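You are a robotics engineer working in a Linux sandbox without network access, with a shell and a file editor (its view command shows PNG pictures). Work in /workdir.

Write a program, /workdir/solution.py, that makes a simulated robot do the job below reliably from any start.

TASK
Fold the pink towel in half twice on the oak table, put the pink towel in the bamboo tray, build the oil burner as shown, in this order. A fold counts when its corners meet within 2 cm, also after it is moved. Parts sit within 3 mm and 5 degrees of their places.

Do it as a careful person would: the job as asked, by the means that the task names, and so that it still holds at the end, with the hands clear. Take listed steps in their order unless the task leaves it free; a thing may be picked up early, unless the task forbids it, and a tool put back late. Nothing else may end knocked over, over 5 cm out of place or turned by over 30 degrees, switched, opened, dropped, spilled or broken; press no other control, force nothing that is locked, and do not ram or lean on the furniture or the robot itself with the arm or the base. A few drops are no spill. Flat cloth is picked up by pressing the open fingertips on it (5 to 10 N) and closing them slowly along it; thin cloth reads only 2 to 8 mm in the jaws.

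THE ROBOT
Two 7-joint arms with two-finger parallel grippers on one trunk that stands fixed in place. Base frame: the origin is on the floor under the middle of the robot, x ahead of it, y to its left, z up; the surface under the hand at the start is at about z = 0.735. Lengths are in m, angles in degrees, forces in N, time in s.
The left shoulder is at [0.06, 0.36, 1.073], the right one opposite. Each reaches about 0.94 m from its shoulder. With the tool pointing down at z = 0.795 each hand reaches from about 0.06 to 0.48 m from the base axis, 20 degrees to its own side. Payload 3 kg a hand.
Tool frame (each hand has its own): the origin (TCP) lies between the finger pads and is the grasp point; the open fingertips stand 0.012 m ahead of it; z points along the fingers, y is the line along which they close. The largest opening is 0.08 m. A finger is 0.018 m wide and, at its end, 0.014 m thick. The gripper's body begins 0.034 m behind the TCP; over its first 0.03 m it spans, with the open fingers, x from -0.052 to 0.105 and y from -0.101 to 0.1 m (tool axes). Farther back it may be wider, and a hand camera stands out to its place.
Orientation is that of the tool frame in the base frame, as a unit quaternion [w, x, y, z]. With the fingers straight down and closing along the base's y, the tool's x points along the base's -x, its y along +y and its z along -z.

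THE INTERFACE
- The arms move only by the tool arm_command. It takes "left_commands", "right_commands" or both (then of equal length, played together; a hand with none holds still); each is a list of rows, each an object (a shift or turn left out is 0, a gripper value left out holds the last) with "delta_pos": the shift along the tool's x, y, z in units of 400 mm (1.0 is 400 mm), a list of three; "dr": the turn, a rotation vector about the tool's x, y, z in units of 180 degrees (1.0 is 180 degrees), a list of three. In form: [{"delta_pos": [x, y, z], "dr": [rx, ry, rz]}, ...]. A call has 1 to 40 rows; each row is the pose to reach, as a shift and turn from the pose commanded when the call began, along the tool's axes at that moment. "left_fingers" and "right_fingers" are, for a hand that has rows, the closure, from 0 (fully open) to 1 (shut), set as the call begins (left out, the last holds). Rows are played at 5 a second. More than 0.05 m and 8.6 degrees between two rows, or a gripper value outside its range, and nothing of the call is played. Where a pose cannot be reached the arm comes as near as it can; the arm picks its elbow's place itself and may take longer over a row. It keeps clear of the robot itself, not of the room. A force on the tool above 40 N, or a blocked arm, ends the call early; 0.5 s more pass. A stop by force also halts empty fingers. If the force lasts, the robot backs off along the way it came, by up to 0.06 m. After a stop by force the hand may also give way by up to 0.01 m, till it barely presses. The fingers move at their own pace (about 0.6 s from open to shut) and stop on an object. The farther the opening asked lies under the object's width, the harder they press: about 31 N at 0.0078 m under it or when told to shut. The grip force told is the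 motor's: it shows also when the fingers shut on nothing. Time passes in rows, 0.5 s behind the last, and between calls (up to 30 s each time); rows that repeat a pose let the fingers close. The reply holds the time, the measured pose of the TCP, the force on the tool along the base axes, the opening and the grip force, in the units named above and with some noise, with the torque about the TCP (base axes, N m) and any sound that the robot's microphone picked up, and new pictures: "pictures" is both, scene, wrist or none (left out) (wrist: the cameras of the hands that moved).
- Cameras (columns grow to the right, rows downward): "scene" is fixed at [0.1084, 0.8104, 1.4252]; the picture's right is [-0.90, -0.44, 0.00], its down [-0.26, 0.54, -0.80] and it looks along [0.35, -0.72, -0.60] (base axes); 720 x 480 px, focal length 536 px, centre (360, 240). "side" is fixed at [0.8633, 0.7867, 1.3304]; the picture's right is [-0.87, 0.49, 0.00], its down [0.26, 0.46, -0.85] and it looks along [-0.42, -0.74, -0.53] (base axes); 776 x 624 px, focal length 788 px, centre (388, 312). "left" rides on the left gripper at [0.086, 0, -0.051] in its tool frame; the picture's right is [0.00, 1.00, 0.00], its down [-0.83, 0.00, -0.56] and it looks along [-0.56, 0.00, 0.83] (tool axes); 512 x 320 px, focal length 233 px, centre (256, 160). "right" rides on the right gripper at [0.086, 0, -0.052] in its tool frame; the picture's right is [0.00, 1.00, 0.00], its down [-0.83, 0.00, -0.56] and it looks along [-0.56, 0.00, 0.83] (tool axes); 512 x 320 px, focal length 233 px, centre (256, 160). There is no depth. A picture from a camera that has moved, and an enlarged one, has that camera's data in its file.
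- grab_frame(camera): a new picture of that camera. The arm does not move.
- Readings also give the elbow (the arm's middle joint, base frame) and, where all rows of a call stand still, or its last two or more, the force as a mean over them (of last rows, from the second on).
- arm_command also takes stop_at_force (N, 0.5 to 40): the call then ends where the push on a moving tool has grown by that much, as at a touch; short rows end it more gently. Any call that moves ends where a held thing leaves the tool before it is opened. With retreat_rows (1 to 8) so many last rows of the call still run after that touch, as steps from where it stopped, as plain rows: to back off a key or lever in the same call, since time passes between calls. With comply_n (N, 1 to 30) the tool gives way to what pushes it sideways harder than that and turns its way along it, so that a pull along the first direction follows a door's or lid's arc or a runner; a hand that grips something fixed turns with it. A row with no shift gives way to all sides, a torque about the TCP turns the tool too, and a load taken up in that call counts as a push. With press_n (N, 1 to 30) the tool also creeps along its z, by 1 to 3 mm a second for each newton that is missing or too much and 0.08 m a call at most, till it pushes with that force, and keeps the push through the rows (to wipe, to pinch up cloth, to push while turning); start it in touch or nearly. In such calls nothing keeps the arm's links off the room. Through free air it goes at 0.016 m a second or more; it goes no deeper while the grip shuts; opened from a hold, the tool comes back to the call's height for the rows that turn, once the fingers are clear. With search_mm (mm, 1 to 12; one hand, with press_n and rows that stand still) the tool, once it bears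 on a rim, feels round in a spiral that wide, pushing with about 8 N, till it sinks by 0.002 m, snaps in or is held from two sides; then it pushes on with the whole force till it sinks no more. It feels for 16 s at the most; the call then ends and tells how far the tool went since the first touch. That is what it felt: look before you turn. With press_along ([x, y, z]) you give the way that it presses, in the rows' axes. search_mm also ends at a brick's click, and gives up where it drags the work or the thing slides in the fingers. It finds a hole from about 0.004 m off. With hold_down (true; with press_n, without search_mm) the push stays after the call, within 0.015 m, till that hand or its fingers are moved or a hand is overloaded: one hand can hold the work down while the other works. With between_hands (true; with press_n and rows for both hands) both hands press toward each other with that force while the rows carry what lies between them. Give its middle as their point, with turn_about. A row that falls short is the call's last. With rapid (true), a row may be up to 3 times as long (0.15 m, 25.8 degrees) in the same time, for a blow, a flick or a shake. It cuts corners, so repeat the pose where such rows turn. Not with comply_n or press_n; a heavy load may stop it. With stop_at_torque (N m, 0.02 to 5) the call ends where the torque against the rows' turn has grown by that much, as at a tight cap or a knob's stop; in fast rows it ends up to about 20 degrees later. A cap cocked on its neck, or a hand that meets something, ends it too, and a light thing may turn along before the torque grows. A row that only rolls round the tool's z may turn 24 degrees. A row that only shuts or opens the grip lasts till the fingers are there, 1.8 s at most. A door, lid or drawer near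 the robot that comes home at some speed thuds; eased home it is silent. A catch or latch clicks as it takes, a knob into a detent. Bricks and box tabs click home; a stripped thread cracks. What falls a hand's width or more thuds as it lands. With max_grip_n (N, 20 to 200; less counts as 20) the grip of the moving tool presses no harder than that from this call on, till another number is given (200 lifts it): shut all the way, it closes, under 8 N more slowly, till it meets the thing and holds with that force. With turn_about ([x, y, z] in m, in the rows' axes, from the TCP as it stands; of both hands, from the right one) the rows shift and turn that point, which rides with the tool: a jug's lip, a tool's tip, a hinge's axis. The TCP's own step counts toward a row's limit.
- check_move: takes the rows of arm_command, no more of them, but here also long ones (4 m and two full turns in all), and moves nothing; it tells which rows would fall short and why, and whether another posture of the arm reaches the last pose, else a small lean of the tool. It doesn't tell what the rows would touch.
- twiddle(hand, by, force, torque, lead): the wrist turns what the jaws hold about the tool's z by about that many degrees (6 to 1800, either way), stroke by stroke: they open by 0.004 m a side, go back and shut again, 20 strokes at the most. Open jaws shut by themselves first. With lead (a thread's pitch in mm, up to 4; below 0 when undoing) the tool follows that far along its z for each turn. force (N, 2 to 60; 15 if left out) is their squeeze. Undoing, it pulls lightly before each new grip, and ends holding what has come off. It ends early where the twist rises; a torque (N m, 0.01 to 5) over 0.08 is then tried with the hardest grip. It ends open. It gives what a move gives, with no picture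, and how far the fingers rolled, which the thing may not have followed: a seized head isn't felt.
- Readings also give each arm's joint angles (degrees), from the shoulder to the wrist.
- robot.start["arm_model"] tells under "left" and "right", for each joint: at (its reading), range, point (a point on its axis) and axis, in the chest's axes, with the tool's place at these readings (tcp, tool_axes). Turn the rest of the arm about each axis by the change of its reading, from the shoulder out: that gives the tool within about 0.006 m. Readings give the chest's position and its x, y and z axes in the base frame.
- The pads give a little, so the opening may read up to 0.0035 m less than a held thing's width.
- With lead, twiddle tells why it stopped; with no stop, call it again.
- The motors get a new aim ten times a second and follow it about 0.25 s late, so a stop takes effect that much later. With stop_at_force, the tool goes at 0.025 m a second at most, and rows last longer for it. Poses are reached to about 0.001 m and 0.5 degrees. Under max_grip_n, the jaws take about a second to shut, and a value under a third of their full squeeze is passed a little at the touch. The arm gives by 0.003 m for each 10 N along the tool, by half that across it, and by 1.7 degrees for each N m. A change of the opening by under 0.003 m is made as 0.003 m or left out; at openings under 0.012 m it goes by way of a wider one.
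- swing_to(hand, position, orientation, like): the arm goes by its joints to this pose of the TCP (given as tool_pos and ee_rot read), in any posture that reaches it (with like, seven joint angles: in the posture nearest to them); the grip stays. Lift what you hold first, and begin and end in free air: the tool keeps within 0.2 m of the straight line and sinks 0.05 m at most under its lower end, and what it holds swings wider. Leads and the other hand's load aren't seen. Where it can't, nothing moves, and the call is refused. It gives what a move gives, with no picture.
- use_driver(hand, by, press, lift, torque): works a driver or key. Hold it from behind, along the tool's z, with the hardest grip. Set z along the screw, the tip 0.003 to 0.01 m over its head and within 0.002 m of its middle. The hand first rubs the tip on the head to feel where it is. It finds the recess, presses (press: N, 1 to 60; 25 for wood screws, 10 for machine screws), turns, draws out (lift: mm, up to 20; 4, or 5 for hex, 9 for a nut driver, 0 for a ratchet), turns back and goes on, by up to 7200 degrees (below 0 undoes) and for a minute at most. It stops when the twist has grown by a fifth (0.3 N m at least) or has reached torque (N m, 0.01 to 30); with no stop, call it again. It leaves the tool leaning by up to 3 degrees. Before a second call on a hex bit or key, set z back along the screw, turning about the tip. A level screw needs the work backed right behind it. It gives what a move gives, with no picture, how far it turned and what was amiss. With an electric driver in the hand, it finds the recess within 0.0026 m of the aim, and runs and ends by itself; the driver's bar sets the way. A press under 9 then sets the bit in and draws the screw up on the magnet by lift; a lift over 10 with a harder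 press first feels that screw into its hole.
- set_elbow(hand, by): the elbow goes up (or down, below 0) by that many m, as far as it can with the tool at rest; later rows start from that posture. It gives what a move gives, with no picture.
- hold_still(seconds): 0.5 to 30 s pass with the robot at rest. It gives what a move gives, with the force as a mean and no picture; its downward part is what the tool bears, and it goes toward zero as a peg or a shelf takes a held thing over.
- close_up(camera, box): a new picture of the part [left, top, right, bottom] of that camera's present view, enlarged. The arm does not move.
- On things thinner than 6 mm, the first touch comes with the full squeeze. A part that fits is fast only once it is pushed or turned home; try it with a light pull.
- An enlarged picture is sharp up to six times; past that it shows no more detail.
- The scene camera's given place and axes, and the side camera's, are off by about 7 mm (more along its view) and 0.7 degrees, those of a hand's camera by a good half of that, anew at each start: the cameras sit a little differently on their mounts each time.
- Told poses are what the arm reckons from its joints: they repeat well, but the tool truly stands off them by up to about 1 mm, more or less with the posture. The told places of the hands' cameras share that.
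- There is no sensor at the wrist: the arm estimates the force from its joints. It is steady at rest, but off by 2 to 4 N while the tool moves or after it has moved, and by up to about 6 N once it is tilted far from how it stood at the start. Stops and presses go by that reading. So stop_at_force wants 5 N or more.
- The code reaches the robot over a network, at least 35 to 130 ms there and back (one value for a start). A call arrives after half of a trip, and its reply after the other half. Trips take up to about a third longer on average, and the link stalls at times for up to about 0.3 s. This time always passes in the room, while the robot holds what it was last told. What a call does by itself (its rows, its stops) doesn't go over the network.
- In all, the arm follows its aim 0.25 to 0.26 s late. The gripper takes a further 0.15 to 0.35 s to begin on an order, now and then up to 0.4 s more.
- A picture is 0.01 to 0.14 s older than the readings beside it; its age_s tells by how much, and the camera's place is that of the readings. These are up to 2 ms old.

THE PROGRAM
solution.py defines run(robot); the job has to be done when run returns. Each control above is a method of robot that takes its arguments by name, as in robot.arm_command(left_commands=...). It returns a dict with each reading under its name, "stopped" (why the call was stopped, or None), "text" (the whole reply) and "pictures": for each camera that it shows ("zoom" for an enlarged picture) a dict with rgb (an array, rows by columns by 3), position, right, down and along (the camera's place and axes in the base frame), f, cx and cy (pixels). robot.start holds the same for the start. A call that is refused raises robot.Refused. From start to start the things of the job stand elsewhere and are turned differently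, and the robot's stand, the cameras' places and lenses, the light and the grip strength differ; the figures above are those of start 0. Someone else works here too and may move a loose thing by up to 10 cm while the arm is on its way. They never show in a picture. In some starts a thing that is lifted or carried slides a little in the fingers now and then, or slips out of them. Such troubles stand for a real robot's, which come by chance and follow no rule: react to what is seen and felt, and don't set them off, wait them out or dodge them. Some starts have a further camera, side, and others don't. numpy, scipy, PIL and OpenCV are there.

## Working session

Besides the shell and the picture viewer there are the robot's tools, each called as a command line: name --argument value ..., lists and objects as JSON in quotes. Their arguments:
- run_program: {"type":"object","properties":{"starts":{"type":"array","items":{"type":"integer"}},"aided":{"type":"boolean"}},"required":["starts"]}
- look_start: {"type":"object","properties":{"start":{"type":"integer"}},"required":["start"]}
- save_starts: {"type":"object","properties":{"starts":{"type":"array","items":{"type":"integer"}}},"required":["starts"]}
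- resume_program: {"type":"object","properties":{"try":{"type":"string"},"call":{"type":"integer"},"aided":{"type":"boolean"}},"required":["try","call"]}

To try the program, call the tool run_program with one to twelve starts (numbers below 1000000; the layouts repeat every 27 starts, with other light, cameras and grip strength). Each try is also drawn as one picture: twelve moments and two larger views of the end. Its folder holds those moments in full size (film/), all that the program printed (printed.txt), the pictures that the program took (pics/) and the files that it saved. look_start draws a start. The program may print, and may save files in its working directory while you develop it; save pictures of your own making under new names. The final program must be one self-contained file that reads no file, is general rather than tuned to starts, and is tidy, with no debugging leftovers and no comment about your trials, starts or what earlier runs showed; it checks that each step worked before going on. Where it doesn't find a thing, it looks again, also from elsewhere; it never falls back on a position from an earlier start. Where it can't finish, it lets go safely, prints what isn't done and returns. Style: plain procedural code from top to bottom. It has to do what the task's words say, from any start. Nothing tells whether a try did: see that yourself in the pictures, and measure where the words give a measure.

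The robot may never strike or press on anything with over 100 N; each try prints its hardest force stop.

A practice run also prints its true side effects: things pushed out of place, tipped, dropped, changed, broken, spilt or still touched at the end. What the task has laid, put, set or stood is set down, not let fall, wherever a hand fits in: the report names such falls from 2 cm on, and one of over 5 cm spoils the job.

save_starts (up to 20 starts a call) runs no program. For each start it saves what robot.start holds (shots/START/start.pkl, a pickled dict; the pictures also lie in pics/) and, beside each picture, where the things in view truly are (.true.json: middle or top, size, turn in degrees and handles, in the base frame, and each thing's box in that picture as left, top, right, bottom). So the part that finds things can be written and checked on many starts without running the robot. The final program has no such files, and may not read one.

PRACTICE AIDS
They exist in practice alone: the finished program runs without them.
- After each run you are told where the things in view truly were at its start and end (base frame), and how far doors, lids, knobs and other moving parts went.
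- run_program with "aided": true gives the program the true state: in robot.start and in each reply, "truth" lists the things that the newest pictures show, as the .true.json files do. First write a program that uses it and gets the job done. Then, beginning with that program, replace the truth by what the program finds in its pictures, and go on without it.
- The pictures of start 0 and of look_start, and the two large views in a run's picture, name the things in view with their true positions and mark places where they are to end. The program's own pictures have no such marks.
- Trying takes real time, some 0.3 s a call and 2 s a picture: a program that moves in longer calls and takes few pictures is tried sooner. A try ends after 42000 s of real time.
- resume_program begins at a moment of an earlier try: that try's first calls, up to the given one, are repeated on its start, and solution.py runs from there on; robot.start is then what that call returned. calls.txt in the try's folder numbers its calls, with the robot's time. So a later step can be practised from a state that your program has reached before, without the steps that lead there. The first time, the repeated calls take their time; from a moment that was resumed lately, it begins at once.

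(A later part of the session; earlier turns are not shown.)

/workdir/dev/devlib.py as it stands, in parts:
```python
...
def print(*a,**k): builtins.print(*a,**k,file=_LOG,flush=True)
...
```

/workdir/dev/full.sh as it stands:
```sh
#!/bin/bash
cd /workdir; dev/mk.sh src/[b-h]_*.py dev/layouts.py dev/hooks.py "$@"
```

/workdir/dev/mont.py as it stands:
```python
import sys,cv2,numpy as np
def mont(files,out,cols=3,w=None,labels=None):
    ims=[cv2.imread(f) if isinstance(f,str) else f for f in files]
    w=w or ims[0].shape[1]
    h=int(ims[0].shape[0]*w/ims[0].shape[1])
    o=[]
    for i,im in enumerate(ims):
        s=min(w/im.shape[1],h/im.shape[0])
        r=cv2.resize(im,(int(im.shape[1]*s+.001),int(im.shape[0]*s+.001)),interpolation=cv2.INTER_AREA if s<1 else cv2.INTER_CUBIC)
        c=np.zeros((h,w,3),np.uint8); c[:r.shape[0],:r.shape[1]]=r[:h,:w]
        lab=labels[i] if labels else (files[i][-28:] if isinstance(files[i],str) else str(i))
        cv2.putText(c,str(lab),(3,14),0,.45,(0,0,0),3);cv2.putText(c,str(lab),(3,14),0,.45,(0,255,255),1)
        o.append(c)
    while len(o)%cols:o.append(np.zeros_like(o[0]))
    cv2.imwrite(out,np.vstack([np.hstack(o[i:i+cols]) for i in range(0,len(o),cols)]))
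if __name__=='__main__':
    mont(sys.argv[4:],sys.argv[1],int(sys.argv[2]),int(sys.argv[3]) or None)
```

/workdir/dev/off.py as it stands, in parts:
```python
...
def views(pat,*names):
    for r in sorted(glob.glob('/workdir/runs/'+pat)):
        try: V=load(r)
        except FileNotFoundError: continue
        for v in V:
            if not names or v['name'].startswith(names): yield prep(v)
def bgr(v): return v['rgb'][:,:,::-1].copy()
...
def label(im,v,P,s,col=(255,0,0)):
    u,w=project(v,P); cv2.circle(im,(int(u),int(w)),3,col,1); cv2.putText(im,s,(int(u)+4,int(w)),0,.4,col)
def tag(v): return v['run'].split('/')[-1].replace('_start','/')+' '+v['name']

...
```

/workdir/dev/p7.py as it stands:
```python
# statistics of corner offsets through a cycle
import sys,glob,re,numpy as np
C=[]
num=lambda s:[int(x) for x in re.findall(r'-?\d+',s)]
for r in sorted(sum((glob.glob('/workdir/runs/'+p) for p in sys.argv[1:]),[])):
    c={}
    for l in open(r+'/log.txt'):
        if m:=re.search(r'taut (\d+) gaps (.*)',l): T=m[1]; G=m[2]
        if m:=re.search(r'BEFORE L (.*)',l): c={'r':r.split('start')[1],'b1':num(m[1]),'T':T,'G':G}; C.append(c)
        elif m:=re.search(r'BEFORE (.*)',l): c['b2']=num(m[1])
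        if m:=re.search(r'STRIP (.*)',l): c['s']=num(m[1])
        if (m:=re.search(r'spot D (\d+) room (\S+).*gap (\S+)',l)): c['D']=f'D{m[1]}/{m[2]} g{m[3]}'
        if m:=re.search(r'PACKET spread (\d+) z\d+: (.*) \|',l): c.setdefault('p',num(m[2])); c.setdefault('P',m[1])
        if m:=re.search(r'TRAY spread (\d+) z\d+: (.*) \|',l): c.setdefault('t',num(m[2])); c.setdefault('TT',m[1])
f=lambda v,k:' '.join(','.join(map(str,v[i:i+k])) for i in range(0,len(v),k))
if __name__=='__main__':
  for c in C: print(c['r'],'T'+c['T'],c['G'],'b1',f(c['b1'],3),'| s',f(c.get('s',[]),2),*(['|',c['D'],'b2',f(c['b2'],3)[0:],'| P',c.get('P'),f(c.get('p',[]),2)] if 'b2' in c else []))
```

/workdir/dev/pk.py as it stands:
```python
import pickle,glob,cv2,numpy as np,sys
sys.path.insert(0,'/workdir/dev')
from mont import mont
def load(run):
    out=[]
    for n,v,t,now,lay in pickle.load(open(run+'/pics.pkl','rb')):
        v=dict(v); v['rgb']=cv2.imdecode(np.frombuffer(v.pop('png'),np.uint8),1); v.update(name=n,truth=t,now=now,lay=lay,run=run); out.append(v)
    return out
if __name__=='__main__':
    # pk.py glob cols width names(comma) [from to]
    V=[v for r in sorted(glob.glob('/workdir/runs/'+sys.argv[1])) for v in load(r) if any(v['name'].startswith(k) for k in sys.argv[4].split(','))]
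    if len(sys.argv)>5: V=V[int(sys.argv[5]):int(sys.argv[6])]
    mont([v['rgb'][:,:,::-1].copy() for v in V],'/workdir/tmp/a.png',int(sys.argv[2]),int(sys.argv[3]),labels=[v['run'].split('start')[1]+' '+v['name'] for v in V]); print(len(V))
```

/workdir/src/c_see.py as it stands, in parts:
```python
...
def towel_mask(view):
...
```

```bash
cd /workdir && cat > dev/r10.py <<'E'
exec(open('/workdir/dev/off.py').read())
ims=[];labs=[]
for r in sorted(glob.glob('runs/'+sys.argv[1])):
    V=list(views(r[5:]))
    for v,n in zip(V,V[1:]):
        if v['name']=='tips' and n['name']!='hover':
            im=bgr(v); t=[x for x in v['truth'] if x['name']=='pink towel']
            for k,c in enumerate(t[0]['own_corners']): label(im,v,np.array(c),str(k))
            ims.append(im[:270,30:490]); labs.append(f"{r[-3:]}@{v['lay']['call']} {v['hand'][0]}")
mont(ims[:42],'tmp/a.png',6,255,labs); print(len(ims))
E
python3 dev/r10.py '082*'
```

```text
43
```

View /workdir/tmp/a.png

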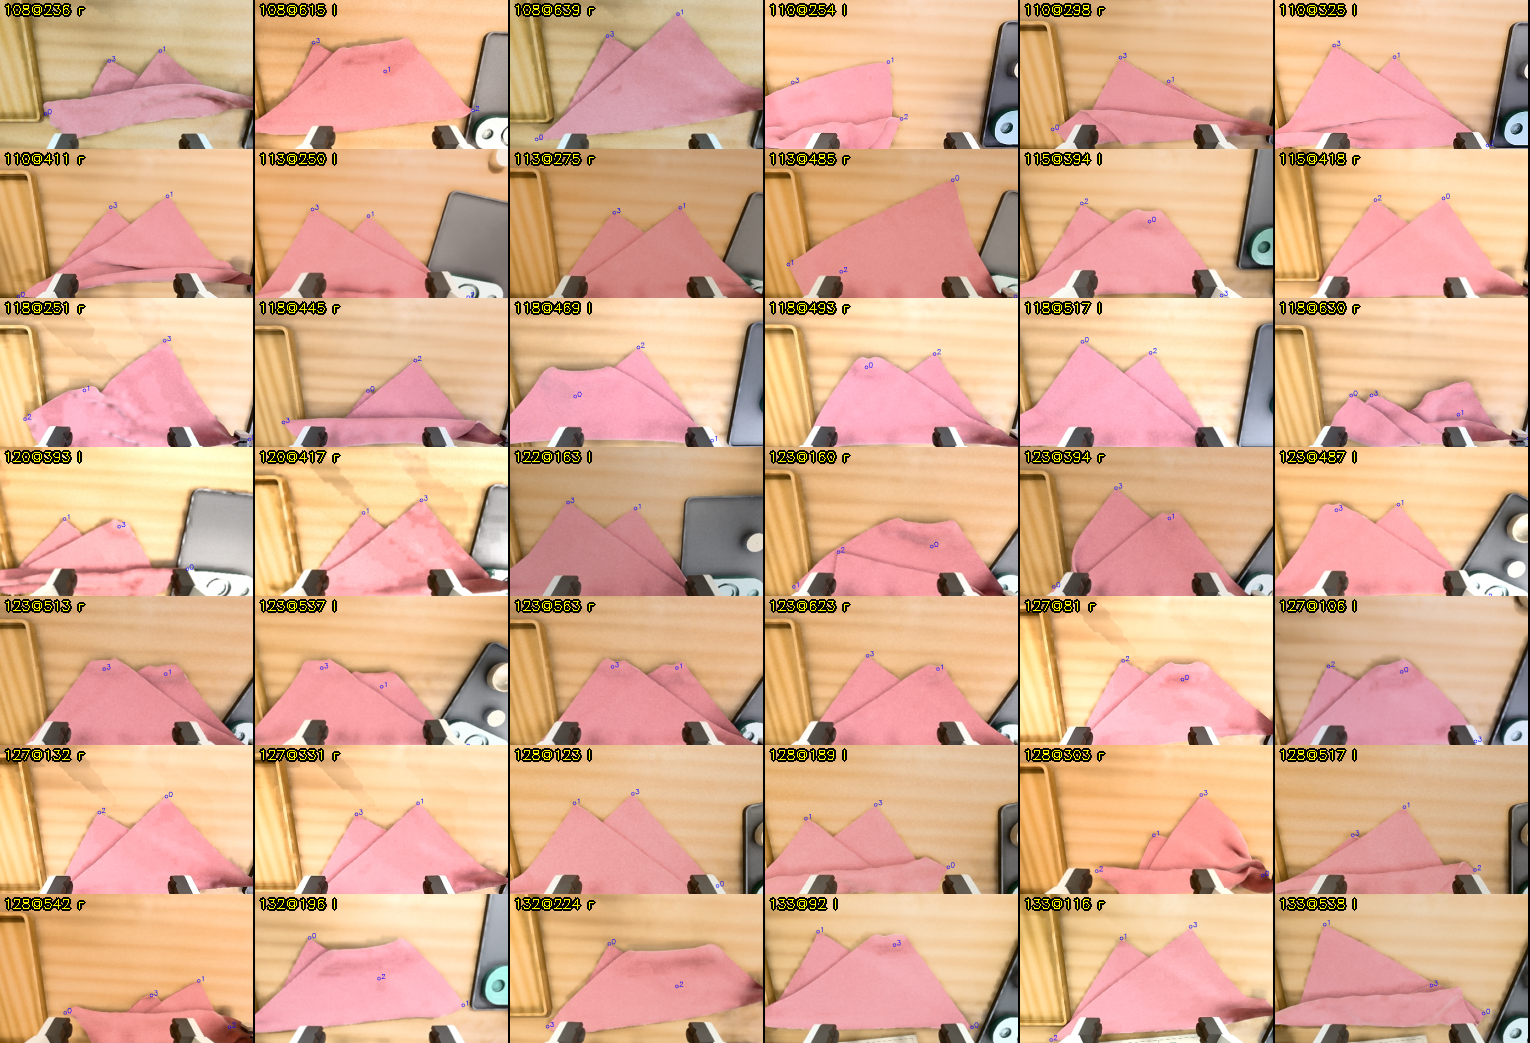

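```bash
cd /workdir && python3 dev/p7.py '082*' | grep -E "^(115|132|110)" | cut -c1-70; grep -A14 "^@114 t" runs/082_start115/log.txt | cut -c1-170; cat > dev/r11.py <<'E'
exec(open('/workdir/dev/off.py').read())
ims=[];labs=[]
V=list(views('082_start128','hang'))
for v in V[0:3]+[v for v in views('082_start132','hang')][:1]:
    im=bgr(v); m=towel_mask(v); im[m^ndimage.binary_erosion(m)]=(255,0,0); ims.append(im); labs.append(tag(v)+v['hand'][0])
for run in('115','132'):
    V=[v for v in views('082_start'+run) if v['hand']=='right' and v['name'] in('half','before1','after1','strip')][:4]
    for v in V:
        im=bgr(v); t=[x for x in v['truth'] if x['name']=='pink towel']
        for k,c in enumerate(t[0]['own_corners']): label(im,v,np.array(c),str(k))
        ims.append(im); labs.append(tag(v))
mont(ims,'tmp/a.png',4,380,labs)
E
python3 dev/r11.py
```

```text
110 T356 2.8,4.5 b1 21,-13,30 13,-15,32 | s -1,-18 -12,0 | D61/14 g7.6
110 T367 2.8,2.5 b1 24,-5,38 23,18,38 | s 3,-7 -4,3 | D60/14 g8.7 b2 -
@114 t=228.9 spread: open 0.83 207,192 210,-197 13,-193 18,205
  hem 3.09 21,205 14,-193 len 399 q 0.00 0.00 PP
  l shift -1,-1 (0.6)    l [50, 24, -28, 157, -61, -10, -8] @125 edge gap 2.7 z 754
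  r shift -1,2 (0.3)    r [47, 24, -26, 157, -54, -10, -16]   [@131 stopped in row 2 (right hand): the force on the tool passed its limit at 60 N]
@135 edge gap 2.9 z 754
  @139 taut 372 gaps 2.5,2.7
  half ['2,190 err -1,-0', '-4,-205 err -6,2']
@147 BEFORE L 22,-6,19 R 20,-4,37
  unwind l [-28, 15, 40, 97, -10, 72, 14]     to l [9, 12, -2, 97, 0, 71, 7]
@162 STRIP L 6,-10 R -21,6
  box 413,160 fill 0.91
NOTE NO
@164 t=308.5 spread: open 0.51 9,188 -10,-209 -31,-203 15,178
  @164 one r 34,-139 dir 0 true 83
@171 gather gap 4.6 z 755Traceback (most recent call last):
  File "/workdir/dev/p7.py", line 17, in <module>
    for c in C: print(c['r'],'T'+c['T'],c['G'],'b1',f(c['b1'],3),'| s',f(c.get('s',[]),2),*(['|',c['D'],'b2',f(c['b2'],3)[0:],'| P',c.get('P'),f(c.get('p',[]),2)] if 'b2' in c else []))
                                                                                                 ~^^^^^
KeyError: 'D'
```

View /workdir/tmp/a.png

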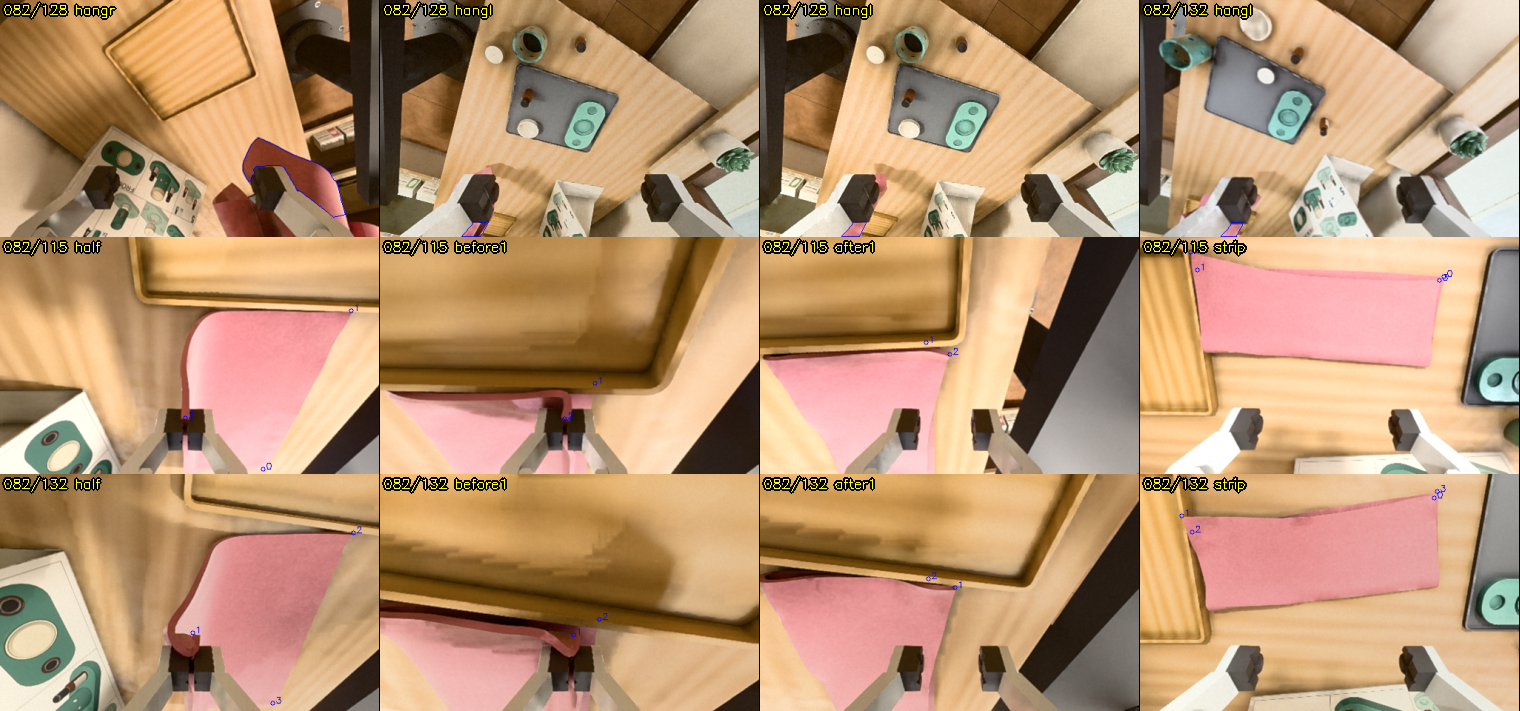

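```bash
cd /workdir && ls runs/082_start115; sed -n '124,137p' runs/082_start115/calls.txt | cut -c1-200; cat dev/devlib.py | head -30; cat dev/res.py; grep -h -B1 "force on the tool" runs/082*/log.txt | grep -o "[lr] shift.*limit at [0-9]* N" | sed -E 's/ shift.*\(([0-9.]+)\) / /; s/stopped in//; s/: the force on the tool passed its limit at//; s/ +/ /g' | head -50 | tr '\n' ';'
```

```text
calls.txt
film
film.png
log.txt
pics
pics.pkl
printed.txt
solution.py
124 245.8 s arm_command
125 247.1 s arm_command
126 250.2 s arm_command
127 250.2 s grab_frame
128 251.2 s arm_command
129 253.7 s arm_command
130 254.9 s arm_command
131 256.1 s arm_command
132 257.5 s arm_command
133 259.0 s arm_command
134 260.5 s arm_command
135 262.8 s arm_command
136 265.6 s arm_command
137 266.8 s set_elbow
import builtins, pickle, time, copy, traceback, warnings
_LOG=open('log.txt','w')
def print(*a,**k): builtins.print(*a,**k,file=_LOG,flush=True)
def mm(v): return ','.join(f'{x*1000:.0f}' for x in v)
def mm1(v): return ','.join(f'{x*1000:.1f}' for x in v)
def extra(r): return ' '.join(l for l in r['text'].split('\n') if not l.startswith(('left_','right_','chest','t:','left joints','right joints','head pan','stops so far')))
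def log_reply(r,options={}):
    import re
    e=re.sub(r'stops so far: \d+, the hardest at \d+ N','',extra(r)).strip().replace('; the commanded pose is now the measured one','').replace(' (the readings are from after the stop)','')
    if e and not ('stop_at_force' in options and 'limit' not in e and 'left the tool' not in e and 'reach' not in e): print(f"  [@{state.get('calls')} {e[:250]}]")
KIND={'unlit tealight':'tealight','burner chimney':'chimney','oil dish':'dish','geranium oil bottle':'bottle'}
# res.py RUN NAME index extra.py : build solution.py that resumes with the world of that picture
import sys,subprocess; sys.path.insert(0,'/workdir/dev')
from pk import load
import numpy as np,pickle,glob,os
W={}
for r in sorted(glob.glob('/workdir/runs/'+sys.argv[1])):
    A=load(r); V=[v for v in A if v['name']==sys.argv[2]]
    if not V: continue
    v=V[int(sys.argv[3])]; M={}
    for u in A:
        p,R=u['tool']; al=np.array([-0.5623,0,0.8269]); ri=R.T@u['right']
        M[u['hand']+' mount']=np.r_[R.T@(u['position']-p),np.arcsin(np.cross([0,1,0],ri)@al)]
    S=[u for u in A if u['name']=='strip' and u['now']['t']<=v['now']['t']]
    if S:
        c=np.array([t for t in S[-1]['truth'] if t['name']=='pink towel'][0]['own_corners']); l=np.argsort(c[:,1]); M['roles']=sorted(l[:2],key=lambda k:c[k,2])+sorted(l[2:],key=lambda k:-c[k,2])
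    W[round(v['now']['t'],1)]=dict(v['lay'],M=M,joints=None); print(os.path.basename(r),'call',v['lay']['call'],'t',v['now']['t'])
open('/workdir/tmp/res_w.py','w').write('WORLDS=pickle.loads(%r)\n'%pickle.dumps(W)+'''
def _run(robot):
    state.update(robot=robot,now=robot.start,calls=0)
    L=WORLDS[min(WORLDS,key=lambda t:abs(t-robot.start['t']))]; world.update(L['world']); state['lay']={'n':L['n']}; state.update(L['M'])
    robot.start=dict(robot.start,**{'left_joint angles':[7,7,6,108,-1,65,13],'right_joint angles':[7,7,5,110,-1,63,12]})
    job()
''')
subprocess.run(['/workdir/dev/full.sh','tmp/res_w.py',*sys.argv[4:]])
r [@118 row 2 (right hand) 40 N;r [@172 row 1 (right hand) 40 N;r [@298 row 2 (right hand) 50 N;r [@432 row 2 (right hand) 45 N;r r [1, 22, 4, 157, -47, 2, 2] [@502 row 1 (right hand) 40 N;l [@628 row 1 (left hand) 40 N;r [@661 row 1 (right hand) 40 N;r [@189 row 1 (right hand) 40 N;r [@314 row 1 (right hand) 40 N;r [@496 row 2 (right hand) 48 N;r [@551 row 1 (right hand) 40 N;r [@119 row 2 (right hand) 57 N;r [@340 row 2 (right hand) 56 N;r [@399 row 1 (right hand) 41 N;r r [47, 24, -26, 157, -54, -10, -16] [@131 row 2 (right hand) 60 N;r [@274 row 2 (right hand) 54 N;r r [-92, -30, 144, 152, 77, 18, -70] [@549 row 1 (right hand) 40 N;r r [-93, -29, 143, 152, 78, 18, -74] [@572 row 1 (right hand) 40 N;r [@160 row 2 (right hand) 53 N;r [@338 row 2 (right hand) 46 N;r [@397 row 1 (right hand) 40 N;r [@506 row 1 (right hand) 40 N;r [@563 row 1 (right hand) 40 N;r [@482 row 1 (right hand) 40 N;r [@249 row 2 (right hand) 42 N;r [@213 row 2 (right hand) 40 N;r [@273 row 1 (right hand) 40 N;r [@371 row 2 (right hand) 50 N;r [@428 row 1 (right hand) 40 N;r [@353 row 2 (right hand) 43 N;r [@493 row 2 (right hand) 42 N;r [@556 row 1 (right hand) 40 N;l [@61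 row 1 (left hand) 40 N;r [@443 row 3 (right hand) 40 N;l [@647 row 2 (left hand) 40 N;
```

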